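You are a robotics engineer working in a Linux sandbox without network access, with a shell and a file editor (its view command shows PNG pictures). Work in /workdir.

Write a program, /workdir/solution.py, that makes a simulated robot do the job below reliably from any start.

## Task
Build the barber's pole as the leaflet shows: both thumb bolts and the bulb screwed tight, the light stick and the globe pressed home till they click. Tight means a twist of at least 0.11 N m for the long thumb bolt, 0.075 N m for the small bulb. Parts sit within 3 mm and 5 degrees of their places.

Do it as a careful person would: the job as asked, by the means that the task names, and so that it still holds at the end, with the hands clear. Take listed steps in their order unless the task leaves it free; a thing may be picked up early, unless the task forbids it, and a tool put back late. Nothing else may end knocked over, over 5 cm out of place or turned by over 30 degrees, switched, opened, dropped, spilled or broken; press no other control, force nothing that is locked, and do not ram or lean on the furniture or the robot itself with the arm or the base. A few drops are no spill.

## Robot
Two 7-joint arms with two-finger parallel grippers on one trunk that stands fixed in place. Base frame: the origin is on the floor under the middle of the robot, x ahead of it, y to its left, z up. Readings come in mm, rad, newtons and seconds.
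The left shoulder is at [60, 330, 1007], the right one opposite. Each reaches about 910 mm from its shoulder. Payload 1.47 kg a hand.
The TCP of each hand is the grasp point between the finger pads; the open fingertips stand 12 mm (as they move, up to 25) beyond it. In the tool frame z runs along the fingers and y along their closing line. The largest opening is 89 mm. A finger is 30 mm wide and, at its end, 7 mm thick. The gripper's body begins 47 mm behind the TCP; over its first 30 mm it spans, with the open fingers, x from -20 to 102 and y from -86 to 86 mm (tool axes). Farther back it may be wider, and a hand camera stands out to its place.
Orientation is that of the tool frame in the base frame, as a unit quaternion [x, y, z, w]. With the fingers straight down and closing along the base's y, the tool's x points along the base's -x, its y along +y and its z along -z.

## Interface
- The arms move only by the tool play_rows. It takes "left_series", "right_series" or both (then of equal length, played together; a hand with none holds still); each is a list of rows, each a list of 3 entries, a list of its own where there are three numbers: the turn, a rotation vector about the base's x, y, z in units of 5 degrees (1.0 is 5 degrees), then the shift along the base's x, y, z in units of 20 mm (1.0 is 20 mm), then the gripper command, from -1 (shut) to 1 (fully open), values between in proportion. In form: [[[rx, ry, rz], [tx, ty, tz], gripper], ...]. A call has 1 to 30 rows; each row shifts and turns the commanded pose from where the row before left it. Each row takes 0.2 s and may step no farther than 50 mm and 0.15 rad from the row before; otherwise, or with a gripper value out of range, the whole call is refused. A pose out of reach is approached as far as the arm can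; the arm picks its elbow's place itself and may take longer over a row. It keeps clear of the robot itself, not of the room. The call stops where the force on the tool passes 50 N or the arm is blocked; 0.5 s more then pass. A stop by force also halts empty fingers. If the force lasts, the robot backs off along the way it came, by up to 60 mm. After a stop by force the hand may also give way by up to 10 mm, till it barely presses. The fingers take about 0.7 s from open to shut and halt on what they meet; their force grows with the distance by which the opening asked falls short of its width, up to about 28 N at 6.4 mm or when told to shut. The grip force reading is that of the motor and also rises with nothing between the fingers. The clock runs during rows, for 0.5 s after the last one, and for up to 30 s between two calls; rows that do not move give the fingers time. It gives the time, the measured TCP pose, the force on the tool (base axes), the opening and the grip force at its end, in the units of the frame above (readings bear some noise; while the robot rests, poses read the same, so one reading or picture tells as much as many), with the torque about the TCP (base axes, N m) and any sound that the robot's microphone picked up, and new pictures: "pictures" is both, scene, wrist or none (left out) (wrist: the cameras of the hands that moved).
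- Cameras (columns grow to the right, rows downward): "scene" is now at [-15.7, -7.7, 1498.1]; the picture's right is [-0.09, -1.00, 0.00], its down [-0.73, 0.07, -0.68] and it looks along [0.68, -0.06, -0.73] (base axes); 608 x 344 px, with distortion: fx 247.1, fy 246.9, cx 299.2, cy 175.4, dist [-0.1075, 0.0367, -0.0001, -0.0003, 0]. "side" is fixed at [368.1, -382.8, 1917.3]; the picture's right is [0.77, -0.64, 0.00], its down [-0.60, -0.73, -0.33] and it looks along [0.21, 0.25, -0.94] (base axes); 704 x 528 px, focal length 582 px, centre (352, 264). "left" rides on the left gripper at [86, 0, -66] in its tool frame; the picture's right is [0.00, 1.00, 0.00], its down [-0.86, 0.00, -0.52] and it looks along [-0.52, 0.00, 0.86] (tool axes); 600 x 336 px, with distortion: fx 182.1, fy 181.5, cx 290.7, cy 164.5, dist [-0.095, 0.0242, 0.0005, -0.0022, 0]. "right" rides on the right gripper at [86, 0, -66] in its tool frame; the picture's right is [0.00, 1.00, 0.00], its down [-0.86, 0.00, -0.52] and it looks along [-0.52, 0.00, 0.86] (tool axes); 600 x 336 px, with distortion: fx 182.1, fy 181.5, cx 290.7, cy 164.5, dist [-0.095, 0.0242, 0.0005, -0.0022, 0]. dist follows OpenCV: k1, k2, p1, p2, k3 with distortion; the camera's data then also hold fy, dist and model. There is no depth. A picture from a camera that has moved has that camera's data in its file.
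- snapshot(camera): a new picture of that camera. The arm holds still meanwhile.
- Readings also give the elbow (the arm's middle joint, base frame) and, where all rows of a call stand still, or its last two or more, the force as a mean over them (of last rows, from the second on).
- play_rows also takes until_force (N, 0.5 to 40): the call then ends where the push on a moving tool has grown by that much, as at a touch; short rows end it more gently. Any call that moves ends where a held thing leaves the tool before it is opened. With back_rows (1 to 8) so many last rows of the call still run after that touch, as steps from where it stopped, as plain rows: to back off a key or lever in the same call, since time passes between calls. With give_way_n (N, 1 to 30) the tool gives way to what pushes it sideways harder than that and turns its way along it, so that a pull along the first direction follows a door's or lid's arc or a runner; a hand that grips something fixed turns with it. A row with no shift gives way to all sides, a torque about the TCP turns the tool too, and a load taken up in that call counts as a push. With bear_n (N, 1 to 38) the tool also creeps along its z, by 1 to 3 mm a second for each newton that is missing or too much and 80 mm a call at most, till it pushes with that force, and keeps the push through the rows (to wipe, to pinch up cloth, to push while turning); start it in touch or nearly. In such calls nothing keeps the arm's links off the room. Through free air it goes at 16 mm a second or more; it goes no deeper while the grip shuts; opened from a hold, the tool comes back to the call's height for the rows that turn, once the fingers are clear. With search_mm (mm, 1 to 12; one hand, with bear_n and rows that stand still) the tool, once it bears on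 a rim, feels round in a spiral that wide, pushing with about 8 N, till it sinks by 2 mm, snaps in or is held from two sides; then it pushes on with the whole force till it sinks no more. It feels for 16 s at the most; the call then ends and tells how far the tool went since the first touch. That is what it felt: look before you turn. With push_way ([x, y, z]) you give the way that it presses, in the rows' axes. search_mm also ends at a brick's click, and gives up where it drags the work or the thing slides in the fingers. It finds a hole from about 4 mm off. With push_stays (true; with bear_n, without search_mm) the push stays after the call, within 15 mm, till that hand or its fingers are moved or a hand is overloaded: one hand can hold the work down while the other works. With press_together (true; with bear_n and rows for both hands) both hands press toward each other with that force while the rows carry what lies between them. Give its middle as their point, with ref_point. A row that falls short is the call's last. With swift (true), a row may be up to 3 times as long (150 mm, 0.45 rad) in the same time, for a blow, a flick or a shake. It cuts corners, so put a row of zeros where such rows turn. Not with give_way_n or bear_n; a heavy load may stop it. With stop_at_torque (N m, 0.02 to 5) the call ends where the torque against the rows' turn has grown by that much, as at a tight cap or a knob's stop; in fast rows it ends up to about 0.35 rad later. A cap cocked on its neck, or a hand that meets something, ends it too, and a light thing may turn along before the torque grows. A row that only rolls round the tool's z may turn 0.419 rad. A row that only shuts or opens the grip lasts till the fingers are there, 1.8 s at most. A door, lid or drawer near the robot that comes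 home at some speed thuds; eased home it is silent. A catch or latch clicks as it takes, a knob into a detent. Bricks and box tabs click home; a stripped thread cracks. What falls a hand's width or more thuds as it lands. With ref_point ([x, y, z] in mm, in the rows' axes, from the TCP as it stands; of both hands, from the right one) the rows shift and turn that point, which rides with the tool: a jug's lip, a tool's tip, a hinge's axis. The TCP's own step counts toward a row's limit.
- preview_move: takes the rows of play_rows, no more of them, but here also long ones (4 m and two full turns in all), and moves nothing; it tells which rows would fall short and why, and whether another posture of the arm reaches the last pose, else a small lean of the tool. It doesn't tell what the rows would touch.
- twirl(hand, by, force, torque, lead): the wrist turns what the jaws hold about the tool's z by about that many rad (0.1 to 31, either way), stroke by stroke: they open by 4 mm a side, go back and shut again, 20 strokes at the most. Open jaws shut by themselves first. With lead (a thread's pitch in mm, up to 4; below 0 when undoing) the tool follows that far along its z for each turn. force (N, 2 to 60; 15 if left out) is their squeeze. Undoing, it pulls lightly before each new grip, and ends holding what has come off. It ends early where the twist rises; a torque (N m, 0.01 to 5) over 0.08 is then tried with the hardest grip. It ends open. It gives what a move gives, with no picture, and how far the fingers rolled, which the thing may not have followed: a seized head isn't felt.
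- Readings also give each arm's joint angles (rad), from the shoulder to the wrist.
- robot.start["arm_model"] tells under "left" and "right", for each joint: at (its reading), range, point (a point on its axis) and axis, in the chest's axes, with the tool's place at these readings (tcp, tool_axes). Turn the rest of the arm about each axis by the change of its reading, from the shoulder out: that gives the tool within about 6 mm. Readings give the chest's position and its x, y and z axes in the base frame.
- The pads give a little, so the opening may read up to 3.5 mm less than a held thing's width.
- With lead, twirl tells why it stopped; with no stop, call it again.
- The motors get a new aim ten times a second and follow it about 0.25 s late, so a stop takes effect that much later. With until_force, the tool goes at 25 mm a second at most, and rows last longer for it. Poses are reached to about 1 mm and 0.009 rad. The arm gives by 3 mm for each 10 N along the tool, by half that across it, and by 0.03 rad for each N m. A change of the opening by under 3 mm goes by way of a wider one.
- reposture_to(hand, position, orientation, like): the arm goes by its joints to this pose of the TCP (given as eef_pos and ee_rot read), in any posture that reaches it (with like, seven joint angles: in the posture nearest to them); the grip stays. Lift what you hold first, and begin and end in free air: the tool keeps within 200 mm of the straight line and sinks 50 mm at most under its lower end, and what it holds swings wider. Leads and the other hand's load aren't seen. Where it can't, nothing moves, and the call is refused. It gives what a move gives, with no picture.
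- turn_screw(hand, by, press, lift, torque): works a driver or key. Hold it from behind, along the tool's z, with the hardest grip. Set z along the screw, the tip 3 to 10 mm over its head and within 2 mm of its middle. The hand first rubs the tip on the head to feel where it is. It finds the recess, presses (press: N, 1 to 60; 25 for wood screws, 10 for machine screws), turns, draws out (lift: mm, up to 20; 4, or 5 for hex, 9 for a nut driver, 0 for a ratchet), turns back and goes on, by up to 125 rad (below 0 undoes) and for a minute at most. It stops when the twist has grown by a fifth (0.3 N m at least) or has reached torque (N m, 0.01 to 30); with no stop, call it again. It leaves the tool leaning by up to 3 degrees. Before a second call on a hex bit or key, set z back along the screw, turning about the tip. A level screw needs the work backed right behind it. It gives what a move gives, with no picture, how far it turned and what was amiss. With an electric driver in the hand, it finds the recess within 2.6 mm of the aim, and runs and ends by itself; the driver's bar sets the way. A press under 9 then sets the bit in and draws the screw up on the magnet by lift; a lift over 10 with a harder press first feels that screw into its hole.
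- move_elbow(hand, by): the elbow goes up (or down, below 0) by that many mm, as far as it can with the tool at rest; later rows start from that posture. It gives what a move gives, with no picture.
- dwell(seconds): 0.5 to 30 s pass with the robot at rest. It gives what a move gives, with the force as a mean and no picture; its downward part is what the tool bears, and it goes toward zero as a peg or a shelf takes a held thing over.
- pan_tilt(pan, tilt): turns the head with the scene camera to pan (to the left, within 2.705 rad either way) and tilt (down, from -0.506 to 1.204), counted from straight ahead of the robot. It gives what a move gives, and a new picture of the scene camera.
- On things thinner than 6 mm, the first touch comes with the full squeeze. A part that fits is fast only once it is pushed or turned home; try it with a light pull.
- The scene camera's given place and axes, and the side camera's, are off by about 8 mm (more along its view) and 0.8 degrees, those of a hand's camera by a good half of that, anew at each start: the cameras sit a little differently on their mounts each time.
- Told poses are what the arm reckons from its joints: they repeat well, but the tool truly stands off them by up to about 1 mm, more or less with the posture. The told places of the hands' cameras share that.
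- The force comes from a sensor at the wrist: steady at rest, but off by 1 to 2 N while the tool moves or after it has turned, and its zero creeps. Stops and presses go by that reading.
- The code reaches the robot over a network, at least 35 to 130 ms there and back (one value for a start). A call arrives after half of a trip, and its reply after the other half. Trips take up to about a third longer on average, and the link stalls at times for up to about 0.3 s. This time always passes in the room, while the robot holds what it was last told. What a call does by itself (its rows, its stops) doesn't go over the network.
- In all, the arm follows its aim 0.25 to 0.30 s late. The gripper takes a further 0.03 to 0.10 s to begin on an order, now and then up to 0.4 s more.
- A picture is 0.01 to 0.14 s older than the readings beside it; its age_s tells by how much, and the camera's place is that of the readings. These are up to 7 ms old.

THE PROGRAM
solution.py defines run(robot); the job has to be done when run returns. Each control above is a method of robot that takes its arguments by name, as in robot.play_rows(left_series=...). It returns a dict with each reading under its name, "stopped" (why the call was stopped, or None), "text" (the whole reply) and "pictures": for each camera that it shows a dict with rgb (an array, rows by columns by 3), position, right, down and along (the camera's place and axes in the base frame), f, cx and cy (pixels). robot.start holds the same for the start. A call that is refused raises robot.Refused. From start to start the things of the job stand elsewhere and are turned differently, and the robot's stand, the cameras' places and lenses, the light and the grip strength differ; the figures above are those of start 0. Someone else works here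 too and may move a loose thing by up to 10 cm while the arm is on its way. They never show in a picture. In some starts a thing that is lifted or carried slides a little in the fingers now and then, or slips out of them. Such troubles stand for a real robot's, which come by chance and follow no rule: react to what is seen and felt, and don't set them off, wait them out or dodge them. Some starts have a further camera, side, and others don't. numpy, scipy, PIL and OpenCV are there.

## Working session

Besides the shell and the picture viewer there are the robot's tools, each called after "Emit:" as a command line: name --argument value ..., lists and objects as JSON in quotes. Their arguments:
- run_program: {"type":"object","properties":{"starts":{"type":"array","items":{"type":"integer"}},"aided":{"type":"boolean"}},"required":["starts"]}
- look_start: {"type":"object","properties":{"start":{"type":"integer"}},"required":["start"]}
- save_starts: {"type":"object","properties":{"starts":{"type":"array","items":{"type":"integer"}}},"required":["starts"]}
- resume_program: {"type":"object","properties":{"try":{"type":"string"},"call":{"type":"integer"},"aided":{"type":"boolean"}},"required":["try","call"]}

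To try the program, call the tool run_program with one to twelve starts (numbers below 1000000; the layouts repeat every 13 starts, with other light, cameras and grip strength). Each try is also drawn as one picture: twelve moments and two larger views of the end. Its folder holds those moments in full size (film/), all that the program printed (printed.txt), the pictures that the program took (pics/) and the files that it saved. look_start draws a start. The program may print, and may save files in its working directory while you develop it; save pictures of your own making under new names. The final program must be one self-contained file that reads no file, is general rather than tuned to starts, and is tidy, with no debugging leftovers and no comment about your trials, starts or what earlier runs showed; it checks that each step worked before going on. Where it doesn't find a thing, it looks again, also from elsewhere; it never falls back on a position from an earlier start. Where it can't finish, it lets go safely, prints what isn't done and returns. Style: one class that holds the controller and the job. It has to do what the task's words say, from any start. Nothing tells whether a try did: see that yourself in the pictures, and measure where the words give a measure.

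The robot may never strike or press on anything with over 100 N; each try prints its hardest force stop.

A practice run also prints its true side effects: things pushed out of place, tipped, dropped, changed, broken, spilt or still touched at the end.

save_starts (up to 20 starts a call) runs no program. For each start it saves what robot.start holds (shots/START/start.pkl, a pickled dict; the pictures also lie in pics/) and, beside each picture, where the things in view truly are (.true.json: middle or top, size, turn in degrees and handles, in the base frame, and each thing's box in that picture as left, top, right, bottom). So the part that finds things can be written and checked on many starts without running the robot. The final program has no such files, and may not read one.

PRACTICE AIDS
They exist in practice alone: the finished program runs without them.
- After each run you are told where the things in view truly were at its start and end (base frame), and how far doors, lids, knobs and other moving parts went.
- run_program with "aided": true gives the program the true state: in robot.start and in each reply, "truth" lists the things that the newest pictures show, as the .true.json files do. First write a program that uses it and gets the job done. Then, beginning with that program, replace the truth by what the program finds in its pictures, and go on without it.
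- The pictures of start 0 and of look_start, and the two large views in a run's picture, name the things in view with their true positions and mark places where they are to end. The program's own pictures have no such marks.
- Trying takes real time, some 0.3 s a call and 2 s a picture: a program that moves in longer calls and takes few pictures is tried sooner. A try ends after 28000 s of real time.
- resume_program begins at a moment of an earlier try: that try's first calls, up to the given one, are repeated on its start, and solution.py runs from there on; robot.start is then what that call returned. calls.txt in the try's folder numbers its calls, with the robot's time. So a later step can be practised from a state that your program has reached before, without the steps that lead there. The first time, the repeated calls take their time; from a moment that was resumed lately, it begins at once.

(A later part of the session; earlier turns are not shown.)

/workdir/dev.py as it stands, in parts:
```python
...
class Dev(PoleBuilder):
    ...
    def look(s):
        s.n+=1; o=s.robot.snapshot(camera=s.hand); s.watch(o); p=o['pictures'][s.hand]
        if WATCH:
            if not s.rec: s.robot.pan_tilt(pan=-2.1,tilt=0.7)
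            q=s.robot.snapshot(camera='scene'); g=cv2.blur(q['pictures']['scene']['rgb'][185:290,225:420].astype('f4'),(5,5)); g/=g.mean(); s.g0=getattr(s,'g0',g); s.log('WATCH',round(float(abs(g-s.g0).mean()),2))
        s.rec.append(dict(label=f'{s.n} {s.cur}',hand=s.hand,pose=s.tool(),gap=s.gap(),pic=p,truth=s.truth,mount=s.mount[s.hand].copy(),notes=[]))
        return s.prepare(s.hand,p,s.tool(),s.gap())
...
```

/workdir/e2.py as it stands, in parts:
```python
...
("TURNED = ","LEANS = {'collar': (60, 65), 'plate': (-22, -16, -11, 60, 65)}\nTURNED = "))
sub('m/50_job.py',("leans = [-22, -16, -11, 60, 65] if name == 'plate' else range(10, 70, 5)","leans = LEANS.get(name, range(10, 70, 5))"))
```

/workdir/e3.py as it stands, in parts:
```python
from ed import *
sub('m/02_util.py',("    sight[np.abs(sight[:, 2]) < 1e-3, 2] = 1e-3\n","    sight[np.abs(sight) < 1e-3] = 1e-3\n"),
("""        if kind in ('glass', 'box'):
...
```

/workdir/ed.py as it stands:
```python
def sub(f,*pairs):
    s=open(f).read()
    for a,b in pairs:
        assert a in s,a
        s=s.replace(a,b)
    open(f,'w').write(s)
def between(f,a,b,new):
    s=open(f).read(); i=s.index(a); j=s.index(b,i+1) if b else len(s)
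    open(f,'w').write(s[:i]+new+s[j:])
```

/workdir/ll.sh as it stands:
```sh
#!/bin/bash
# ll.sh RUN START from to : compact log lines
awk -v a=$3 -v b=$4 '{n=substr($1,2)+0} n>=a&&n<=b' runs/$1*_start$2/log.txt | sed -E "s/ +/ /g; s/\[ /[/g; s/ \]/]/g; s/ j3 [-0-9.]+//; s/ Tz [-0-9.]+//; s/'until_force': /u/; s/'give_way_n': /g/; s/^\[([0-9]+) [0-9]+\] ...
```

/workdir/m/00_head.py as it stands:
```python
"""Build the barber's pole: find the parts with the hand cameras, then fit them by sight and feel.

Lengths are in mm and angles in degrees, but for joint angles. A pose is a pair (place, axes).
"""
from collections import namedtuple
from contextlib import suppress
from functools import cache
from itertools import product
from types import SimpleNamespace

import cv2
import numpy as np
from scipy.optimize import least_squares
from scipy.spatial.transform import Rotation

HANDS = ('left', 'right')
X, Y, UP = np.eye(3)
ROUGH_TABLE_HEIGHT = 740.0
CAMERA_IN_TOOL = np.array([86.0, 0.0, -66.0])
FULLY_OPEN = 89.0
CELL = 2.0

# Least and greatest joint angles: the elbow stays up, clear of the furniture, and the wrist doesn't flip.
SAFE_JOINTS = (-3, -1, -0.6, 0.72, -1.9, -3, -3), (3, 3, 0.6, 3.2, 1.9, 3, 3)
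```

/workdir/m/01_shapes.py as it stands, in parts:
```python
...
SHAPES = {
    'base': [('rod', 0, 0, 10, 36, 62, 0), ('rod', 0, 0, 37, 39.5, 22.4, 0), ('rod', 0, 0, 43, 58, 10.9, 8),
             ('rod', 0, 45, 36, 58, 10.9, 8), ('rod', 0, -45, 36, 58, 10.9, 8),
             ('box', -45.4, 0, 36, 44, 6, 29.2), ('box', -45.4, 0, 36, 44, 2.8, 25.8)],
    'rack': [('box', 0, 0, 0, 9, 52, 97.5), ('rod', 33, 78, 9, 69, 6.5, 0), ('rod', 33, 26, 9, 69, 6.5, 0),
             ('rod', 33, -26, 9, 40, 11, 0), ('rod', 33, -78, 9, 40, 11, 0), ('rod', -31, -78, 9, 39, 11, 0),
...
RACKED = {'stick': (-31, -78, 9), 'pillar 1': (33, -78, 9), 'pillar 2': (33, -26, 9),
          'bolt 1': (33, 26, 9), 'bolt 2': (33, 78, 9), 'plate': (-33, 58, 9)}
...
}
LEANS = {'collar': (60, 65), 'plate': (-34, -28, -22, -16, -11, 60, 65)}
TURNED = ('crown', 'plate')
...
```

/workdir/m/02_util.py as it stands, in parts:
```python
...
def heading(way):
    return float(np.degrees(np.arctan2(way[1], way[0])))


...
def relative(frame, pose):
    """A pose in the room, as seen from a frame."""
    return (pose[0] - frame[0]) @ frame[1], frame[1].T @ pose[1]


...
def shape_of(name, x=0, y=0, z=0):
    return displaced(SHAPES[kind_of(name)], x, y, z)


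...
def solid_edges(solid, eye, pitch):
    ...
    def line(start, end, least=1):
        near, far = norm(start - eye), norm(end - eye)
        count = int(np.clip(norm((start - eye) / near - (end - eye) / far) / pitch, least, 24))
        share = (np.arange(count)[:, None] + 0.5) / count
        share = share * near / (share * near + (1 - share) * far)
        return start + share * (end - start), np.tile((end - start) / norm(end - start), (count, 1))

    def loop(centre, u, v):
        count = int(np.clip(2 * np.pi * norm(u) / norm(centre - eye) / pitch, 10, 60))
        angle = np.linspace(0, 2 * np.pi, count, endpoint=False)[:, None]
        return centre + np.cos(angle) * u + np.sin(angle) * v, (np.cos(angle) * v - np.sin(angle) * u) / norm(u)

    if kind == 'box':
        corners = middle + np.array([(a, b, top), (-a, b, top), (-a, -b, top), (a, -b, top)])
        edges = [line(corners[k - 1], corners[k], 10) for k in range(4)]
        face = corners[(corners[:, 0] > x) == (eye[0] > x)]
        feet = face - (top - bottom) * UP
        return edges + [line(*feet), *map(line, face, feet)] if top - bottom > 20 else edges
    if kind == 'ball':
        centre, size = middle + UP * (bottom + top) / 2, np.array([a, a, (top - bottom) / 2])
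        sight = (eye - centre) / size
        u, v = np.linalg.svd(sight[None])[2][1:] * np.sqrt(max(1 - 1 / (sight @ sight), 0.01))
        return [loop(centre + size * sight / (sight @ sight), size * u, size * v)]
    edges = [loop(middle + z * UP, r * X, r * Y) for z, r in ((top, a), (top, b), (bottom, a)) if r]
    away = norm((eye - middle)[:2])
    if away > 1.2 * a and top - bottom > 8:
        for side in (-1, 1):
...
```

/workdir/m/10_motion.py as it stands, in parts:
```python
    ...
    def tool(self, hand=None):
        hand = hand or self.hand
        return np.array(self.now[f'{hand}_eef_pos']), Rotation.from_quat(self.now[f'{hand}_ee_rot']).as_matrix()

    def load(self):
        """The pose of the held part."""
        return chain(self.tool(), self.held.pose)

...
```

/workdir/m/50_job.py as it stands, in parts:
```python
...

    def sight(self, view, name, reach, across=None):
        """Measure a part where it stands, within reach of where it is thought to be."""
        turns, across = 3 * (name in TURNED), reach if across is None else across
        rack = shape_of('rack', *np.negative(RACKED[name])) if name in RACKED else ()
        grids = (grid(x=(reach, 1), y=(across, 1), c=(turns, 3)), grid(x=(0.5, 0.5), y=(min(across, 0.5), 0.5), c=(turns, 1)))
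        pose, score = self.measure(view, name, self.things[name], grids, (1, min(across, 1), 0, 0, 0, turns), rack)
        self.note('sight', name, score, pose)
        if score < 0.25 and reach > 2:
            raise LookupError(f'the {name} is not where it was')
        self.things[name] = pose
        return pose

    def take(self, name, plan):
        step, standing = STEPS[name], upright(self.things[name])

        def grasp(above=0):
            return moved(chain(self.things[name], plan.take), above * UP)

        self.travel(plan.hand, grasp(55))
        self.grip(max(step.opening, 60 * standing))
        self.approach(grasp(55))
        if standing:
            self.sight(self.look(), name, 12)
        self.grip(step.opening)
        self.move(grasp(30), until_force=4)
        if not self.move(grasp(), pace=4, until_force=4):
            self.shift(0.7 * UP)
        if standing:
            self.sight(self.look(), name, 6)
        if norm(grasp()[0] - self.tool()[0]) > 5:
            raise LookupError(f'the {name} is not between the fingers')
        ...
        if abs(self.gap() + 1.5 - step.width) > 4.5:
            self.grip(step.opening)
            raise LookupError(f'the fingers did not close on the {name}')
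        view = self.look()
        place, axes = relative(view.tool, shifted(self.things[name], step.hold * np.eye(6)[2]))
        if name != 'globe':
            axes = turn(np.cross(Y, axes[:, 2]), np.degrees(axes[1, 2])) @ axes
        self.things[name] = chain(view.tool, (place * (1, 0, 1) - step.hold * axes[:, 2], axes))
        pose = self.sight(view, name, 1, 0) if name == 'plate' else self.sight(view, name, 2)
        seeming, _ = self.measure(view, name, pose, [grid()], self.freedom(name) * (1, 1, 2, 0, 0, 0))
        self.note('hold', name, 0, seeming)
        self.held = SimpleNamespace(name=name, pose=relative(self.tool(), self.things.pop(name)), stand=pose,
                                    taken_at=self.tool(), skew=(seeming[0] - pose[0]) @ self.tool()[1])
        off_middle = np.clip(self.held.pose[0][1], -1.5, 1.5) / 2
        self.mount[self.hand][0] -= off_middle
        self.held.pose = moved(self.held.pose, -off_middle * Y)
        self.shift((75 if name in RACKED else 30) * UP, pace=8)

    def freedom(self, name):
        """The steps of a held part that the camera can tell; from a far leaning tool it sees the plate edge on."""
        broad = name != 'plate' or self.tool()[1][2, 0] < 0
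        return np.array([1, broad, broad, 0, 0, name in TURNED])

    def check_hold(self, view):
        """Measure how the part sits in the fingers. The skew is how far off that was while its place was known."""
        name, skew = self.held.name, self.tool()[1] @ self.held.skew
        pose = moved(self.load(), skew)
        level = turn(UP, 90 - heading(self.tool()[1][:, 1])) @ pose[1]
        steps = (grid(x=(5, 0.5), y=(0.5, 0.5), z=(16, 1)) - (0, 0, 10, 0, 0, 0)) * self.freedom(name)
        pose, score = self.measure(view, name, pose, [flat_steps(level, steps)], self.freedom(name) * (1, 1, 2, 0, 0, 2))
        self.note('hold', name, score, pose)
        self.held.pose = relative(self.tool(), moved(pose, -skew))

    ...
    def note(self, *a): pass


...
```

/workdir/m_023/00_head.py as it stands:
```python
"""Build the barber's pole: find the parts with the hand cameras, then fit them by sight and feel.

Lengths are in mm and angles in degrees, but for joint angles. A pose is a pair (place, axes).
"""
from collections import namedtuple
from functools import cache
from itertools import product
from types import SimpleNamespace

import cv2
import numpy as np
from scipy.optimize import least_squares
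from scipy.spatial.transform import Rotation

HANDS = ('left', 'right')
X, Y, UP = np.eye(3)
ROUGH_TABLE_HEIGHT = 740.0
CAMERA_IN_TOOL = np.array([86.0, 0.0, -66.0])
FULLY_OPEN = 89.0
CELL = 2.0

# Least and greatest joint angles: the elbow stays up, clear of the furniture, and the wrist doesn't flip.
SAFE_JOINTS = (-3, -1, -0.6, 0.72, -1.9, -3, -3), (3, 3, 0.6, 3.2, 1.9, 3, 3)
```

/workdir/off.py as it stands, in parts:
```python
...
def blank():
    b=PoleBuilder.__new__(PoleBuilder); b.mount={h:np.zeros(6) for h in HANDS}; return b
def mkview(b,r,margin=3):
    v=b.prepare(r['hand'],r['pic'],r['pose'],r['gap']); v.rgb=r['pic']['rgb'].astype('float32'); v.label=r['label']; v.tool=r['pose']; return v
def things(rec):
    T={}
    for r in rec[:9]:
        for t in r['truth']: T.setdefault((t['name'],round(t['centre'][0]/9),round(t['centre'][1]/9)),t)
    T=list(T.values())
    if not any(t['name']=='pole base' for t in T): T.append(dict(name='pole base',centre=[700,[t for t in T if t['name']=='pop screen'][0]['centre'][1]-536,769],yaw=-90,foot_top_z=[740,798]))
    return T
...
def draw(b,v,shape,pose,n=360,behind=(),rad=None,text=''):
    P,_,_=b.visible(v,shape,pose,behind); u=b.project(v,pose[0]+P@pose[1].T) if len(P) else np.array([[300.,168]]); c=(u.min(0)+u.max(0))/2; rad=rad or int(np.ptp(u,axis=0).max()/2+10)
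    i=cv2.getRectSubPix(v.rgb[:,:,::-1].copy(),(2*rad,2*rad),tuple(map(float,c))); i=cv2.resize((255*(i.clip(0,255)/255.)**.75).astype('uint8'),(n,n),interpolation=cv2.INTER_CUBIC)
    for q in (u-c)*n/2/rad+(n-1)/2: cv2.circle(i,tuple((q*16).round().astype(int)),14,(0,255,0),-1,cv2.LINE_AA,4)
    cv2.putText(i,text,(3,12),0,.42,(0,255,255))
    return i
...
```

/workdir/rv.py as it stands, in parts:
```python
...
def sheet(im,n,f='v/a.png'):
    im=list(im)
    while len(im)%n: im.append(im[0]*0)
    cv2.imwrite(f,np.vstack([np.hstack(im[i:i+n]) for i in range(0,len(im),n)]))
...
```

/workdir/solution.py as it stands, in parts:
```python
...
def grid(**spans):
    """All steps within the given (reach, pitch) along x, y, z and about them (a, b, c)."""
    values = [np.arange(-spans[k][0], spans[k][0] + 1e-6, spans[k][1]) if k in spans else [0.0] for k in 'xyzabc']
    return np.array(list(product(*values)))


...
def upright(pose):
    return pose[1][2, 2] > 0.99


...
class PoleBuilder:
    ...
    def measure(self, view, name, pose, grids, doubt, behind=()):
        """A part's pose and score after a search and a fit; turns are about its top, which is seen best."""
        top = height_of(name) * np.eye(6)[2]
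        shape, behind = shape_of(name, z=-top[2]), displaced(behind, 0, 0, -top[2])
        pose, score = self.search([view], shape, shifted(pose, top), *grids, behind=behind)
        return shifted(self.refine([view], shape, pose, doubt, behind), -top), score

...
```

```bash
cd /workdir; sed -i 's/^SAFE_JOINTS = .*/SAFE_JOINTS = (-3, -1, -0.9, 0.72, -1.9, -3, -3), (3, 3, 0.9, 3.2, 1.9, 3, 3)/' m/00_head.py; sed -i "s/'plate': (-34, -28, -22,/'plate': (-22,/" m/01_shapes.py;  P=plate,collar python3 t5.py 2>&1 | cut -c1-200
cat > t12.py <<'EOF'
from off import *
im=[]
for d,rec in load('023_start42'):
  b=blank(); b.things={}; b.note=lambda *a:(setattr(b,'nt',a),print(a[:3],a[3][0],heading(a[3][1][:,0])))
  first=True
  for r in rec:
    for tag,name,score,pose,shape,behind in r['notes'][:1]:
        if name!='plate': continue
        b.mount[r['hand']]=r['mount']; v=mkview(b,r); b.tool=lambda:r['pose']
        print(r['label'],[ (t['centre'],t['foot_top_z'],t['yaw'],t['size']) for t in r['truth'] if t['name']=='name plate'])
        if first: b.things[name]=pose; first=False
        if tag=='sight':
            p=b.sight(v,name,6); im.append(draw(b,v,SHAPES[name],p,400,shape_of('rack', *np.negative(RACKED[name]))))
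            b.held=SimpleNamespace(name=name,pose=relative(b.tool(),p),skew=np.zeros(3))
        else:
            print(b.load()[0]); b.check_hold(v); im.append(draw(b,v,SHAPES[name],b.load(),400))
sheet(im,4)
EOF
python3 t12.py
```

```text
13 |col l60 -4,3 c50,3 |pla r-16 8,-22 c10,7 0s
14 |col l60 -4,0 c73,3 |pla r-16 -19,-26 c10,7 0s
15 |col r60 -3,2 c90,3 |pla r-16 -16,-30 c10,7 0s
16 |col l60 35,-3 c37,3 |pla r-16 -11,-30 c10,7 0s
17 |col r60 -1,-1 c80,3 |pla r-11 -10,-34 c10,3 0s
18 |col l60 44,-3 c29,3 |pla r-16 0,-30 c10,7 1s
19 |col l60 1,3 c99,3 |pla r-16 -2,-22 c10,7 0s
20 |col l60 2,0 c99,3 |pla r-16 -5,-26 c10,7 0s
21 |col l60 1,3 c28,3 |pla r-16 -10,-22 c10,7 0s
22 |col l60 41,-3 c29,3 |pla r-16 -13,-30 c10,7 0s
23 |col l60 -0,-3 c79,3 |pla r-22 -44,-30 c10,7 0s
24 |col r60 -4,2 c41,3 |pla r-16 -36,-30 c10,7 0s
25 |col l60 -3,0 c82,3 |pla r-16 -34,-26 c10,7 0s
599 plate [([668.0, -207.0, 766.0], [749.0, 783.0], -90.0, [50.0, 4.0, 34.0])]
('sight', 'plate', np.float64(0.5876622235676611)) [ 666.36 -205.02  749.  ] -0.13185181937590568
602 plate [([668.0, -207.0, 766.0], [749.0, 783.0], -90.0, [50.0, 4.0, 34.0])]
('sight', 'plate', np.float64(0.5468838227750227)) [ 667.84 -206.17  749.  ] 6.709751510910373
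604 plate [([668.0, -206.0, 766.0], [749.0, 783.0], -90.0, [50.0, 4.0, 34.0])]
('sight', 'plate', np.float64(0.4457358723006437)) [ 666.19 -203.39  749.  ] -1.2750995024343263
609 plate [([594.0, 13.0, 821.0], [804.0, 838.0], -90.0, [50.0, 4.0, 34.0])]
[592.46  15.41 803.5 ]
('hold', 'plate', np.float64(0.5433634888807012)) [596.23  14.9  801.79] -0.7220649587215882
```

View /workdir/v/a.png

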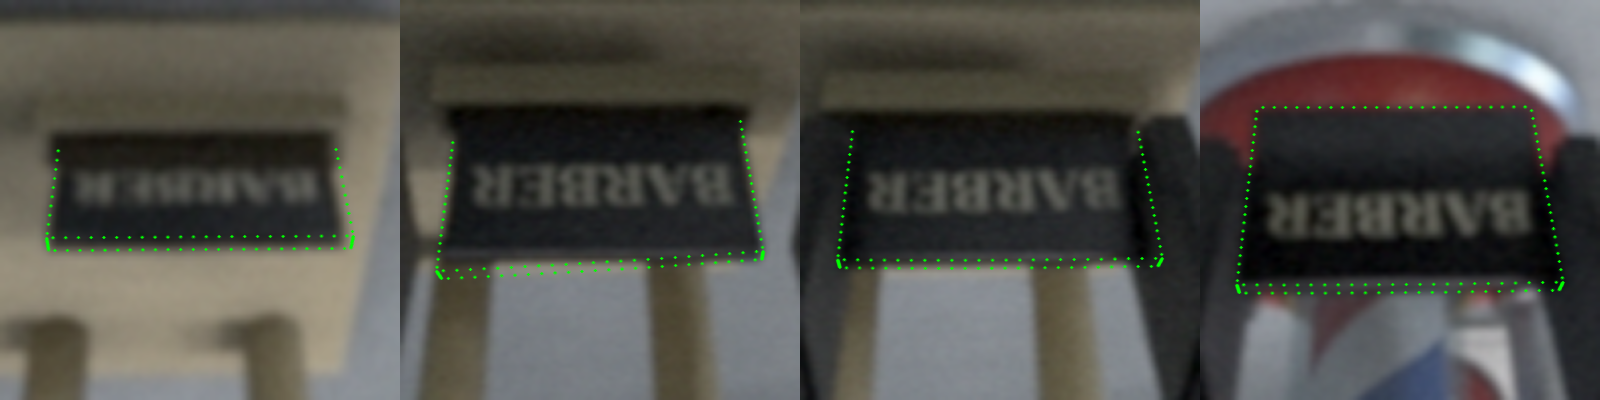

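```bash
cd /workdir; cat > e4.py <<'EOF'
from ed import *
between('m/02_util.py',"        edges = [line(corners[k - 1]","    if kind == 'ball':","""        if top - bottom < 20:
            return [line(corners[k - 1], corners[k], 10) for k in range(4)]
        face, back = corners[:2], corners[:1:-1]
        if eye[0] < x:
            face, back = back, face
        feet = face - (top - bottom) * UP
        return [line(*back), line(*feet), *map(line, face, feet), *map(line, face, back)]
""")
sub('m/50_job.py',("turns, across = 3 * (name in TURNED),","turns, across = 3 * (name == 'crown'),"),("0, 0, name in TURNED])","0, 0, name == 'crown'])"))
EOF
python3 e4.py; python3 t12.py
```

```text
599 plate [([668.0, -207.0, 766.0], [749.0, 783.0], -90.0, [50.0, 4.0, 34.0])]
('sight', 'plate', np.float64(0.6274320652908368)) [ 669.31 -205.48  749.  ] -0.2258807132711158
602 plate [([668.0, -207.0, 766.0], [749.0, 783.0], -90.0, [50.0, 4.0, 34.0])]
('sight', 'plate', np.float64(0.5639254790169526)) [ 665.04 -204.65  749.  ] -0.2258807132711158
604 plate [([668.0, -206.0, 766.0], [749.0, 783.0], -90.0, [50.0, 4.0, 34.0])]
('sight', 'plate', np.float64(0.5226674003546624)) [ 666.02 -203.43  749.  ] -0.2258807132711158
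609 plate [([594.0, 13.0, 821.0], [804.0, 838.0], -90.0, [50.0, 4.0, 34.0])]
[592.29  15.37 803.5 ]
('hold', 'plate', np.float64(0.5551862913674457)) [596.08  14.85 800.75] -0.22576631978317702
```

```bash
cd /workdir; cat > e5.py <<'EOF'
from ed import *
f='m/50_job.py'
between(f,"    def sight(","    def take(",'''    def sight(self, view, name, reach, freedom=(1, 1, 0, 0, 0, 1)):
        """Measure a part where it stands, within reach of where it is thought to be. Gives its pose and score."""
        freedom = np.multiply(freedom, (1, 1, 1, 0, 0, name == 'crown'))
        rack = shape_of('rack', *np.negative(RACKED[name])) if name in RACKED and upright(self.things[name]) else ()
        grids = (grid(x=(reach, 1), y=(reach, 1), c=(3, 3)), grid(x=(0.5, 0.5), y=(0.5, 0.5), c=(3, 1)))
        return self.measure(view, name, self.things[name], [steps * freedom for steps in grids], freedom * (1, 1, 2, 0, 0, 3), rack)

    def confirm(self, name, reach):
        """See that a part still stands where it is thought to be, and note its exact place."""
        pose, score = self.sight(self.look(), name, reach)
        self.note('sight', name, score, pose)
        if score < 0.25:
            raise LookupError(f'the {name} is not where it was')
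        self.things[name] = pose

''')
sub(f,("""            self.sight(self.look(), name, 12)""","""            self.confirm(name, 12)"""),
("""        if standing:
            self.sight(self.look(), name, 6)""","""        if standing and name != 'plate':
            self.confirm(name, 6)"""),
("""        pose = self.sight(view, name, 1, 0) if name == 'plate' else self.sight(view, name, 2)
        seeming, _ = self.measure(view, name, pose, [grid()], self.freedom(name) * (1, 1, 2, 0, 0, 0))
""","""        pose = self.things[name] = self.sight(view, name, 2, self.freedom(name) * (1, 1, 0, 0, 0, 1))[0]
        seeming = self.sight(view, name, 0, self.freedom(name) * (1, 1, 1, 0, 0, 0))[0]
"""))
between(f,"    def freedom(","    def check_hold(",'''    def freedom(self, name):
        """The steps of a held part that the camera can tell; it sees the plate either from the front or edge on."""
        if name == 'plate':
            return np.eye(6)[2 if self.tool()[1][2, 0] < 0 else 0]
        return np.array([1, 1, 1, 0, 0, name == 'crown'])

''')
EOF
python3 e5.py; cat m/*.py dev.py > solution.py; python3 -c "import solution"
```

```text
(no output)
```

Emit:
run_program --starts '[44,45,46,47,48,49,56]' --aided true

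```text
start 44: the program ran to its end; ended at 1551 s after 751 calls; force stops 0; side effects: none; picture: runs/025_start44/film.png
truly, at the start (base frame, mm): drive ring middle [649.0, -128.0, 750.0], turned -35.0 degrees; striped drum middle [538.0, 166.0, 799.0], turned -66.0 degrees; top bush middle [554.0, 321.0, 748.0], turned -30.0 degrees; clear tube middle [807.0, 436.0, 815.0], turned 110.0 degrees; brass collar middle [632.0, 332.0, 749.0], turned 94.0 degrees; hollow pillar middle [740.0, -300.0, 820.0], turned -80.0 degrees; hollow pillar middle [749.0, -351.0, 820.0], turned -80.0 degrees; pole crown middle [670.0, 189.0, 759.0], turned 147.0 degrees; name plate middle [660.0, -229.0, 766.0], turned -80.0 degrees; light stick middle [686.0, -362.0, 813.0], turned -80.0 degrees; long thumb bolt middle [721.0, -197.0, 835.0], turned -80.0 degrees; long thumb bolt middle [730.0, -249.0, 835.0], turned -80.0 degrees; small bulb middle [559.0, -34.0, 761.0], turned -8.0 degrees; white globe middle [862.0, -89.0, 772.0], turned 129.0 degrees; pole parts stand middle [703.0, -280.0, 774.0], turned -80.0 degrees; pole base middle [700.0, 10.0, 769.0], turned -90.0 degrees
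truly, at the end (base frame, mm): drive ring middle [700.0, 10.0, 793.0], turned -35.0 degrees; striped drum middle [700.0, 9.0, 847.0], turned -77.0 degrees; top bush middle [700.0, 10.0, 908.0], turned -61.0 degrees; clear tube middle [700.0, 10.0, 851.0], turned 72.0 degrees; brass collar middle [700.0, 9.0, 785.0], turned 65.0 degrees; hollow pillar middle [700.0, -35.0, 855.0], turned -108.0 degrees; hollow pillar middle [700.0, 55.0, 855.0], turned -79.0 degrees; pole crown middle [700.0, 10.0, 939.0], turned 90.0 degrees; name plate middle [620.0, -221.0, 748.0], turned -146.0 degrees; light stick middle [700.0, 10.0, 847.0], turned -50.0 degrees; long thumb bolt middle [699.0, -35.0, 865.0], turned -87.0 degrees; long thumb bolt middle [700.0, 55.0, 865.0], turned -102.0 degrees; small bulb middle [700.0, 10.0, 966.0], turned -8.0 degrees; white globe middle [700.0, 10.0, 976.0], turned 140.0 degrees; pop screen middle [660.0, 546.0, 824.0], turned -90.0 degrees; pole parts stand middle [703.0, -281.0, 774.0], turned -80.0 degrees
the way is not free
the fingers did not close on the plate
the fingers did not close on the plate
the fingers did not close on the plate
the fingers did not close on the plate
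the fingers did not close on the plate
Stopped: the plate could not be fitted. Not done: fit the plate
end {'': 22, 'stick': 14, 'pillar 2': 23, 'plate': 38}

start 45: the program ran to its end; ended at 1470 s after 831 calls; force stops 0; side effects: paste was pushed out of place; picture: runs/025_start45/film.png
truly, at the start (base frame, mm): drive ring middle [774.0, 307.0, 750.0], turned 105.0 degrees; striped drum middle [701.0, 81.0, 799.0], turned 168.0 degrees; top bush middle [575.0, 63.0, 748.0], turned 32.0 degrees; clear tube middle [561.0, 272.0, 815.0], turned 28.0 degrees; brass collar middle [700.0, 178.0, 749.0], turned 108.0 degrees; hollow pillar middle [648.0, -397.0, 820.0], turned -90.0 degrees; hollow pillar middle [648.0, -449.0, 820.0], turned -90.0 degrees; pole crown middle [548.0, -129.0, 759.0], turned 169.0 degrees; name plate middle [582.0, -313.0, 766.0], turned -90.0 degrees; light stick middle [584.0, -449.0, 813.0], turned -90.0 degrees; long thumb bolt middle [648.0, -293.0, 835.0], turned -90.0 degrees; long thumb bolt middle [648.0, -345.0, 835.0], turned -90.0 degrees; small bulb middle [843.0, -140.0, 761.0], turned 27.0 degrees; white globe middle [791.0, -341.0, 772.0], turned 35.0 degrees; pomade tin middle [132.0, -600.0, 1119.0], turned -180.0 degrees; pomade tin lid middle [132.0, -600.0, 1127.0], turned 180.0 degrees
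truly, at the end (base frame, mm): drive ring middle [700.0, -91.0, 793.0], turned 33.0 degrees; striped drum middle [700.0, -91.0, 847.0], turned 158.0 degrees; top bush middle [700.0, -91.0, 908.0], turned 12.0 degrees; clear tube middle [700.0, -90.0, 851.0], turned 9.0 degrees; brass collar middle [700.0, -90.0, 785.0], turned 89.0 degrees; hollow pillar middle [699.0, -135.0, 855.0], turned -111.0 degrees; hollow pillar middle [701.0, -45.0, 855.0], turned -81.0 degrees; pole crown middle [700.0, -90.0, 939.0], turned 89.0 degrees; name plate middle [655.0, -90.0, 793.0], turned -90.0 degrees; light stick middle [700.0, -90.0, 847.0], turned -60.0 degrees; long thumb bolt middle [700.0, -135.0, 865.0], turned -87.0 degrees; long thumb bolt middle [700.0, -45.0, 865.0], turned -98.0 degrees; small bulb middle [700.0, -90.0, 966.0], turned 16.0 degrees; white globe middle [700.0, -90.0, 976.0], turned 74.0 degrees; pop screen middle [660.0, 446.0, 824.0], turned -90.0 degrees; pole parts stand middle [615.0, -370.0, 774.0], turned -90.0 degrees
the ring is not where it was
the way is not free
end {'': 21, 'ring': 26, 'plate': 68}

start 46: the program ran to its end; ended at 1699 s after 764 calls; force stops 0; side effects: none; picture: runs/025_start46/film.png
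truly, at the start (base frame, mm): drive ring middle [712.0, 343.0, 750.0], turned -139.0 degrees; striped drum middle [550.0, 287.0, 799.0], turned 178.0 degrees; top bush middle [850.0, 250.0, 748.0], turned 152.0 degrees; clear tube middle [590.0, 110.0, 815.0], turned 81.0 degrees; brass collar middle [643.0, 264.0, 749.0], turned 6.0 degrees; hollow pillar middle [713.0, -331.0, 820.0], turned -87.0 degrees; hollow pillar middle [715.0, -383.0, 820.0], turned -87.0 degrees; pole crown middle [750.0, 111.0, 759.0], turned 21.0 degrees; name plate middle [643.0, -250.0, 766.0], turned -87.0 degrees; light stick middle [651.0, -386.0, 813.0], turned -87.0 degrees; long thumb bolt middle [708.0, -227.0, 835.0], turned -87.0 degrees; long thumb bolt middle [710.0, -279.0, 835.0], turned -87.0 degrees; small bulb middle [556.0, -191.0, 761.0], turned 93.0 degrees; white globe middle [873.0, -317.0, 772.0], turned 46.0 degrees; green battery middle [608.0, 618.0, 774.0], turned -90.0 degrees; microphone capsule middle [608.0, 556.0, 766.0], turned -90.0 degrees
truly, at the end (base frame, mm): drive ring middle [701.0, -39.0, 793.0], turned -158.0 degrees; striped drum middle [701.0, -39.0, 847.0], turned 148.0 degrees; top bush middle [701.0, -39.0, 908.0], turned 132.0 degrees; clear tube middle [701.0, -39.0, 851.0], turned 71.0 degrees; brass collar middle [700.0, -39.0, 785.0], turned -17.0 degrees; hollow pillar middle [700.0, -84.0, 855.0], turned -111.0 degrees; hollow pillar middle [701.0, 6.0, 855.0], turned -80.0 degrees; pole crown middle [701.0, -39.0, 939.0], turned 89.0 degrees; name plate middle [645.0, -237.0, 766.0], turned -91.0 degrees; light stick middle [701.0, -39.0, 847.0], turned -60.0 degrees; long thumb bolt middle [700.0, -84.0, 865.0], turned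 -109.0 degrees; long thumb bolt middle [701.0, 6.0, 865.0], turned -88.0 degrees; small bulb middle [701.0, -39.0, 966.0], turned 93.0 degrees; white globe middle [701.0, -39.0, 976.0], turned 75.0 degrees; pop screen middle [660.0, 496.0, 824.0], turned -90.0 degrees; pole parts stand middle [678.0, -294.0, 774.0], turned -91.0 degrees
the way is not free
the way is not free
the way is not free
the way is not free
the way is not free
the way is not free
Stopped: the plate could not be fitted. Not done: fit the plate
end {'': 22, 'plate': 54}

start 47: the program ran to its end; ended at 1560 s after 778 calls; force stops 0; side effects: none; picture: runs/025_start47/film.png
truly, at the start (base frame, mm): drive ring middle [579.0, -52.0, 750.0], turned 124.0 degrees; striped drum middle [671.0, 75.0, 799.0], turned -165.0 degrees; top bush middle [632.0, 313.0, 748.0], turned 13.0 degrees; clear tube middle [789.0, 328.0, 815.0], turned 11.0 degrees; brass collar middle [621.0, 223.0, 749.0], turned -20.0 degrees; hollow pillar middle [691.0, -316.0, 820.0], turned -90.0 degrees; hollow pillar middle [690.0, -368.0, 820.0], turned -90.0 degrees; pole crown middle [576.0, 84.0, 759.0], turned -85.0 degrees; name plate middle [625.0, -232.0, 766.0], turned -90.0 degrees; light stick middle [626.0, -368.0, 813.0], turned -90.0 degrees; long thumb bolt middle [691.0, -212.0, 835.0], turned -90.0 degrees; long thumb bolt middle [691.0, -264.0, 835.0], turned -90.0 degrees; small bulb middle [807.0, -365.0, 761.0], turned -154.0 degrees; white globe middle [548.0, -191.0, 772.0], turned 63.0 degrees; pole parts stand middle [658.0, -290.0, 774.0], turned -90.0 degrees
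truly, at the end (base frame, mm): drive ring middle [699.0, -91.0, 793.0], turned 114.0 degrees; striped drum middle [698.0, -91.0, 847.0], turned -177.0 degrees; top bush middle [699.0, -91.0, 908.0], turned -17.0 degrees; clear tube middle [699.0, -91.0, 851.0], turned -20.0 degrees; brass collar middle [700.0, -90.0, 785.0], turned -43.0 degrees; hollow pillar middle [698.0, -135.0, 855.0], turned -121.0 degrees; hollow pillar middle [700.0, -45.0, 855.0], turned -90.0 degrees; pole crown middle [699.0, -91.0, 939.0], turned -91.0 degrees; name plate middle [626.0, -229.0, 766.0], turned -90.0 degrees; light stick middle [699.0, -90.0, 847.0], turned -71.0 degrees; long thumb bolt middle [699.0, -135.0, 865.0], turned -111.0 degrees; long thumb bolt middle [700.0, -45.0, 865.0], turned -93.0 degrees; small bulb middle [699.0, -91.0, 966.0], turned -135.0 degrees; white globe middle [699.0, -91.0, 976.0], turned 83.0 degrees; pop screen middle [660.0, 446.0, 824.0], turned -90.0 degrees; square post middle [690.0, 504.0, 819.0], turned -90.0 degrees
the way is not free
the way is not free
the way is not free
the way is not free
the way is not free
the way is not free
Stopped: the plate could not be fitted. Not done: fit the plate
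end {'': 22, 'pillar 2': 14, 'plate': 54}

start 48: the program ran to its end; ended at 1569 s after 778 calls; force stops 0; side effects: none; picture: runs/025_start48/film.png
truly, at the start (base frame, mm): drive ring middle [593.0, 316.0, 750.0], turned -179.0 degrees; striped drum middle [567.0, 177.0, 799.0], turned 166.0 degrees; top bush middle [578.0, 90.0, 748.0], turned 152.0 degrees; clear tube middle [540.0, 248.0, 815.0], turned -116.0 degrees; brass collar middle [694.0, 442.0, 749.0], turned 21.0 degrees; hollow pillar middle [737.0, -226.0, 820.0], turned -86.0 degrees; hollow pillar middle [741.0, -278.0, 820.0], turned -86.0 degrees; pole crown middle [717.0, 204.0, 759.0], turned -67.0 degrees; name plate middle [665.0, -147.0, 766.0], turned -86.0 degrees; light stick middle [677.0, -283.0, 813.0], turned -86.0 degrees; long thumb bolt middle [730.0, -123.0, 835.0], turned -86.0 degrees; long thumb bolt middle [734.0, -174.0, 835.0], turned -86.0 degrees; small bulb middle [876.0, -269.0, 761.0], turned 171.0 degrees; white globe middle [723.0, -442.0, 772.0], turned -6.0 degrees
truly, at the end (base frame, mm): drive ring middle [700.0, 10.0, 793.0], turned -120.0 degrees; striped drum middle [699.0, 10.0, 847.0], turned 145.0 degrees; top bush middle [700.0, 10.0, 908.0], turned 140.0 degrees; clear tube middle [700.0, 10.0, 851.0], turned -137.0 degrees; brass collar middle [700.0, 10.0, 785.0], turned -63.0 degrees; hollow pillar middle [699.0, -36.0, 855.0], turned -121.0 degrees; hollow pillar middle [701.0, 54.0, 855.0], turned -90.0 degrees; pole crown middle [700.0, 9.0, 939.0], turned -91.0 degrees; name plate middle [665.0, -160.0, 766.0], turned -83.0 degrees; light stick middle [700.0, 9.0, 847.0], turned -60.0 degrees; long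 thumb bolt middle [699.0, -36.0, 865.0], turned -111.0 degrees; long thumb bolt middle [701.0, 54.0, 865.0], turned -97.0 degrees; small bulb middle [700.0, 9.0, 966.0], turned -160.0 degrees; white globe middle [700.0, 9.0, 976.0], turned 43.0 degrees; pop screen middle [660.0, 546.0, 824.0], turned -90.0 degrees; pole parts stand middle [704.0, -213.0, 774.0], turned -83.0 degrees
the way is not free
the way is not free
the way is not free
the way is not free
the way is not free
the way is not free
Stopped: the plate could not be fitted. Not done: fit the plate
end {'': 22, 'pillar 1': 13, 'plate': 54}

start 49: the program ran to its end; ended at 3552 s after 2238 calls; force stops 0; side effects: none; picture: runs/025_start49/film.png
truly, at the start (base frame, mm): drive ring middle [586.0, 307.0, 750.0], turned 97.0 degrees; striped drum middle [719.0, 345.0, 799.0], turned -14.0 degrees; top bush middle [817.0, -1.0, 748.0], turned 34.0 degrees; clear tube middle [590.0, 396.0, 815.0], turned 109.0 degrees; brass collar middle [588.0, 189.0, 749.0], turned 75.0 degrees; hollow pillar middle [749.0, -257.0, 820.0], turned -119.0 degrees; hollow pillar middle [724.0, -302.0, 820.0], turned -119.0 degrees; pole crown middle [726.0, 153.0, 759.0], turned 164.0 degrees; name plate middle [731.0, -152.0, 766.0], turned -119.0 degrees; light stick middle [667.0, -272.0, 813.0], turned -119.0 degrees; long thumb bolt middle [799.0, -166.0, 835.0], turned -119.0 degrees; long thumb bolt middle [774.0, -211.0, 835.0], turned -119.0 degrees; small bulb middle [607.0, -436.0, 761.0], turned 21.0 degrees; white globe middle [589.0, -332.0, 772.0], turned -179.0 degrees; pole parts stand middle [732.0, -218.0, 774.0], turned -119.0 degrees; pole base middle [700.0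, 10.0, 769.0], turned -90.0 degrees
truly, at the end (base frame, mm): drive ring middle [701.0, 10.0, 793.0], turned 55.0 degrees; striped drum middle [701.0, 10.0, 847.0], turned -44.0 degrees; top bush middle [701.0, 10.0, 908.0], turned 26.0 degrees; clear tube middle [701.0, 10.0, 851.0], turned 73.0 degrees; brass collar middle [701.0, 10.0, 785.0], turned 62.0 degrees; hollow pillar middle [700.0, -34.0, 855.0], turned -132.0 degrees; hollow pillar middle [701.0, 55.0, 855.0], turned -120.0 degrees; pole crown middle [700.0, 10.0, 939.0], turned 90.0 degrees; name plate middle [685.0, -115.0, 742.0], turned -134.0 degrees; light stick middle [700.0, 10.0, 847.0], turned -89.0 degrees; long thumb bolt middle [700.0, -35.0, 865.0], turned 94.0 degrees; long thumb bolt middle [700.0, 55.0, 865.0], turned -99.0 degrees; small bulb middle [700.0, 10.0, 966.0], turned 51.0 degrees; white globe middle [700.0, 10.0, 976.0], turned -138.0 degrees; pop screen middle [660.0, 546.0, 824.0], turned -90.0 degrees; pomade tin middle [132.0, -500.0, 1119.0], turned 180.0 degrees
the ring slipped from the fingers
solution.py:1302: RuntimeWarning: invalid value encountered in arccos
  if tag=='examine': s.log('    mid',pose[0]+height_of(name)/2*pose[1][:,2],f'az {heading(pose[1][:,2]):.0f} tilt {np.degrees(np.arccos(pose[1][2,2])):.1f}')
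the bolt 2 slipped from the fingers
the way is not free
the way is not free
the way is not free
the way is not free
the plate does not go into its place
the way is not free
the way is not free
the plate does not go into its place
the way is not free
Stopped: the plate could not be fitted. Not done: fit the plate
end {'': 22, 'ring': 16, 'bush': 17, 'pillar 2': 29, 'bolt 2': 158, 'plate': 297}

start 56: the program ran to its end; ended at 1459 s after 698 calls; force stops 0; side effects: none; picture: runs/025_start56/film.png
truly, at the start (base frame, mm): drive ring middle [781.0, -158.0, 750.0], turned -112.0 degrees; striped drum middle [822.0, -266.0, 799.0], turned 97.0 degrees; top bush middle [732.0, -223.0, 748.0], turned 77.0 degrees; clear tube middle [636.0, -227.0, 815.0], turned -133.0 degrees; brass collar middle [728.0, -48.0, 749.0], turned -68.0 degrees; hollow pillar middle [285.0, -576.0, 820.0], turned -131.0 degrees; hollow pillar middle [251.0, -615.0, 820.0], turned -131.0 degrees; pole crown middle [727.0, -370.0, 759.0], turned -12.0 degrees; name plate middle [289.0, -469.0, 766.0], turned -131.0 degrees; light stick middle [202.0, -573.0, 813.0], turned -131.0 degrees; long thumb bolt middle [352.0, -497.0, 835.0], turned -131.0 degrees; long thumb bolt middle [318.0, -536.0, 835.0], turned -131.0 degrees; small bulb middle [402.0, -719.0, 761.0], turned -117.0 degrees; white globe middle [499.0, -309.0, 772.0], turned -90.0 degrees; pole parts stand middle [277.0, -534.0, 774.0], turned -131.0 degrees
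truly, at the end (base frame, mm): drive ring middle [538.0, -452.0, 793.0], turned -123.0 degrees; striped drum middle [538.0, -452.0, 847.0], turned 77.0 degrees; top bush middle [537.0, -452.0, 908.0], turned 58.0 degrees; clear tube middle [537.0, -452.0, 851.0], turned -156.0 degrees; brass collar middle [537.0, -452.0, 785.0], turned -116.0 degrees; hollow pillar middle [505.0, -484.0, 855.0], turned -95.0 degrees; hollow pillar middle [570.0, -421.0, 855.0], turned 154.0 degrees; pole crown middle [537.0, -452.0, 939.0], turned 44.0 degrees; name plate middle [289.0, -470.0, 766.0], turned -130.0 degrees; light stick middle [538.0, -452.0, 847.0], turned -15.0 degrees; long thumb bolt middle [505.0, -484.0, 865.0], turned -156.0 degrees; long thumb bolt middle [570.0, -421.0, 865.0], turned -119.0 degrees; small bulb middle [537.0, -452.0, 966.0], turned -88.0 degrees; white globe middle [537.0, -452.0, 976.0], turned -101.0 degrees; pole base middle [538.0, -452.0, 769.0], turned -136.0 degrees
the plate slipped from the fingers
the way is not free
the way is not free
the way is not free
the way is not free
the way is not free
Stopped: the plate could not be fitted. Not done: fit the plate
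end {'stick': 17, 'globe': 14, 'plate': 44}
```

```bash
cd /workdir; for s in 47 45; do n=$(grep -m1 "PLAN plate" runs/025_start$s/log.txt | tr -d '[' | cut -d' ' -f1); bash ll.sh 025 $s $n $((n+22)) 140; done; grep shelf runs/025*/log.txt
```

```text
578 pole base 0.43 [698.1 -90.8 740.8] tilt [0 0] yaw -1.3 T[0.9 0.8 -0.8] t0
578 seat globe dz -1.0 0.62 [698.2 -90.9 943.8] tilt [-0.1 0.1] yaw -1.0 T[0.8 -0.1 0.2] t0
578 PLAN plate right lean 16 take -1 put -0 0.1s clutter 68
579 r [571.7 -137.9 1089.4] F [0 -0.1 0.1] gap 88.5 0.1 
580  r repo [624.1 -231.4 1089.8] F [1.2 0.9 -4.1] gap 88.5 0.1 
581 r [624.1 -230.3 1089.7] F [0.9 0.7 -4.1] gap 65.7 0.0 
582 r {u8} [622.4 -231.6 842.5] F [0.1 0.2 0.2] gap 65.7 0.0 
583 sight plate 0.58 [623.1 -231.1 749] tilt [0 0] yaw -1.1 T[1.9 -0.9 0] t0
584 r {u4} [622.2 -231.6 816.7] F [0 -0.2 -0.2] gap 65.7 0.0 
585 r {u4} [621.7 -230.7 787.7] F [0.1 0.3 0] gap 65.7 0.1 
586 r [621.5 -230.8 787.8] F [0.1 0.1 -0.3] gap 50.2 28.2 
587 hold plate 0.00 [623.1 -230.8 749.2] tilt [-0 -0] yaw -1.1 T[1.9 -0.2 -0.2] t0
588 r [620.9 -230.4 862.5] F [0.1 0.2 -0.3] gap 50.2 28.1 foot [-73 -140.8 82.9] T[2.5 -0.6 0.3] t0 
589 r [621 -230 1082.2] F [0.2 0 -0.4] gap 50.2 27.7 foot [-73 -140.4 302.6] T[2.4 0 -0.4] t0 
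590  r repo [651.2 -90.9 1083.2] F [0 0.3 0.2] gap 50.2 27.9 foot [-45.2 -0.8 303.6] T[2.2 -0.1 -0.4] t0 
591 r {u8} [651.1 -90.6 907.5] F [0 0.2 0.1] gap 50.2 27.2 foot [-44.9 -0.4 127.9] T[1.9 -0.5 0.3] t1 STOP
592 r [650.9 -89.3 928.1] F [-0.3 -0.2 -0.2] gap 50.2 28.0 foot [-45.7 0.8 148.5] T[2.6 0.2 -0.3] t0 
593 r [650.8 -89.2 1082.7] F [-0.2 -0.1 0] gap 50.2 27.8 foot [-45.8 1 303.1] T[2.7 0.1 0.1] t0 
594  r repo [621.1 -230.7 1083.6] F [0 -0.3 -0.3] gap 50.2 28.3 foot [-72.8 -141.1 304] T[2.2 -0.3 0.2] t0 
595 r {u8} [622.8 -230.2 878.3] F [-0.1 0.2 -0.5] gap 50.2 27.8 foot [-71.1 -140.5 98.7] T[2.6 0.1 -0.5] t0 
596 r {u3} [622.3 -230.6 795.1] F [-0.3 0 0.5] gap 50.2 28.2 foot [-71.6 -141 15.5] T[2.1 -0.4 -0.3] t0 STOP
597 MOVED name plate [626 -231 773] [625 -231 766] tilt 0 tcp [622.3 -230.6 795]
597 r [622.3 -230.6 795] F [0.1 -0.1 0.3] gap 54.0 0.2 
598 r [622.3 -230.4 840.5] F [0 0 0.1] gap 54.0 0.1 
599 r [622.1 -230.6 1088.8] F [0.2 -0.1 -0.4] gap 54.0 0.0 
600  r repo [575.4 -154 1090.6] F [-0.4 -0.1 3.7] gap 54.0 0.1 
621 pole base 0.41 [700.6 -90.4 739.8] tilt [0 0] yaw -0.3 T[-0.6 0.4 0.2] t0
621 seat globe dz -1.1 0.57 [700.6 -90.2 942.7] tilt [-0.2 0] yaw -0.4 T[-0.6 0.2 1.3] t0
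621 PLAN plate right lean 16 take -0 put -0 0.1s clutter 68
622 r [574.8 -138.1 1088.4] F [0.2 -0.1 -0.3] gap 89.0 0.0 
623  r repo [580.6 -312 1089.4] F [-0.1 -0.3 0.4] gap 89.0 0.0 
624 r [580.6 -312 1089.3] F [0 0 0.4] gap 65.6 0.1 
625 r {u8} [581.2 -311.3 841.2] F [0.2 -0.1 0.3] gap 65.6 0.0 
626 sight plate 0.63 [580.7 -311 749] tilt [0 0] yaw -0.2 T[1.3 -1 0] t0
627 r {u4} [578.9 -310.9 816.9] F [-0.1 0 0] gap 65.6 0.1 
628 r {u4} [579.1 -311.3 787] F [-0.1 -0.4 0] gap 65.6 0.1 
629 r [579.1 -311.4 787.3] F [-0.1 -0.3 0] gap 49.9 27.9 
630 hold plate 0.00 [580.7 -311.2 748.8] tilt [-0 -0.2] yaw -0.2 T[1.3 0.2 0.2] t0
631 r [578.4 -311.4 861.9] F [-0.6 0 -0.4] gap 49.9 27.5 foot [-118.9 -221.8 83.8] T[1 0.2 0.4] t0 
632 r [578.8 -311.2 1082.3] F [-0.2 0.2 -0.2] gap 49.9 28.2 foot [-118.7 -221.7 304.2] T[0.7 0.1 0] t0 
633  r repo [654.1 -90.3 1081.9] F [-0.3 -0.1 -0.2] gap 49.9 27.2 foot [-45 -0.4 303.8] T[0.6 1.3 0.4] t0 
634 r {u8} [653.8 -88.8 907.7] F [-1.7 -0.3 0.5] gap 49.9 27.8 foot [-44.9 1.2 129.6] T[0.5 0.7 0.6] t0 STOP
635 r [652.6 -89.4 927.1] F [0.4 -0.3 0] gap 49.9 27.4 foot [-46.5 0.4 149] T[1.1 0.5 0.2] t1 
636 r [652.9 -89 1082.8] F [0 -0.2 0] gap 49.9 27.9 foot [-46.2 0.8 304.7] T[0.8 1.1 0.5] t1 
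637  r repo [578.4 -311.3 1081.8] F [0.4 -0.4 -0.1] gap 49.9 28.1 foot [-118.9 -221.8 303.7] T[1 0.2 0.5] t0 
638 r {u8} [579.9 -311.1 878] F [-0.3 0 0.1] gap 49.9 28.4 foot [-117.4 -221.6 99.9] T[1.5 1 0.3] t0 
639 r {u3} [580.1 -311.3 794.4] F [-0.2 -0.4 0.3] gap 49.9 27.7 foot [-117.2 -221.8 16.3] T[1.3 0.2 -0.1] t0 STOP
640 MOVED name plate [583 -311 773] [582 -312 766] tilt 0 tcp [580.1 -311.2 794.3]
640 r [580.1 -311.2 794.3] F [-0.1 0 -0.3] gap 54.1 0.0 
641 r [579.8 -311.5 839.5] F [-0.2 -0.1 -0.2] gap 54.1 0.2 
642 r [579.9 -311.2 1089.1] F [0.1 -0.3 -0.2] gap 54.1 0.1 
643  r repo [537.4 -230.5 1089.1] F [0.2 0.4 -0.5] gap 54.1 0.1 
runs/025_start44/log.txt:[751 1551] shelf (149, 667)
runs/025_start45/log.txt:[831 1470] shelf (99, 661)
runs/025_start46/log.txt:[764 1699] shelf (213, 320)
runs/025_start47/log.txt:[778 1560] shelf (251, 497)
runs/025_start48/log.txt:[778 1569] shelf (158, 557)
runs/025_start49/log.txt:[2238 3552] shelf (145, 1268)
runs/025_start56/log.txt:[698 1459] shelf (141, 604)
```

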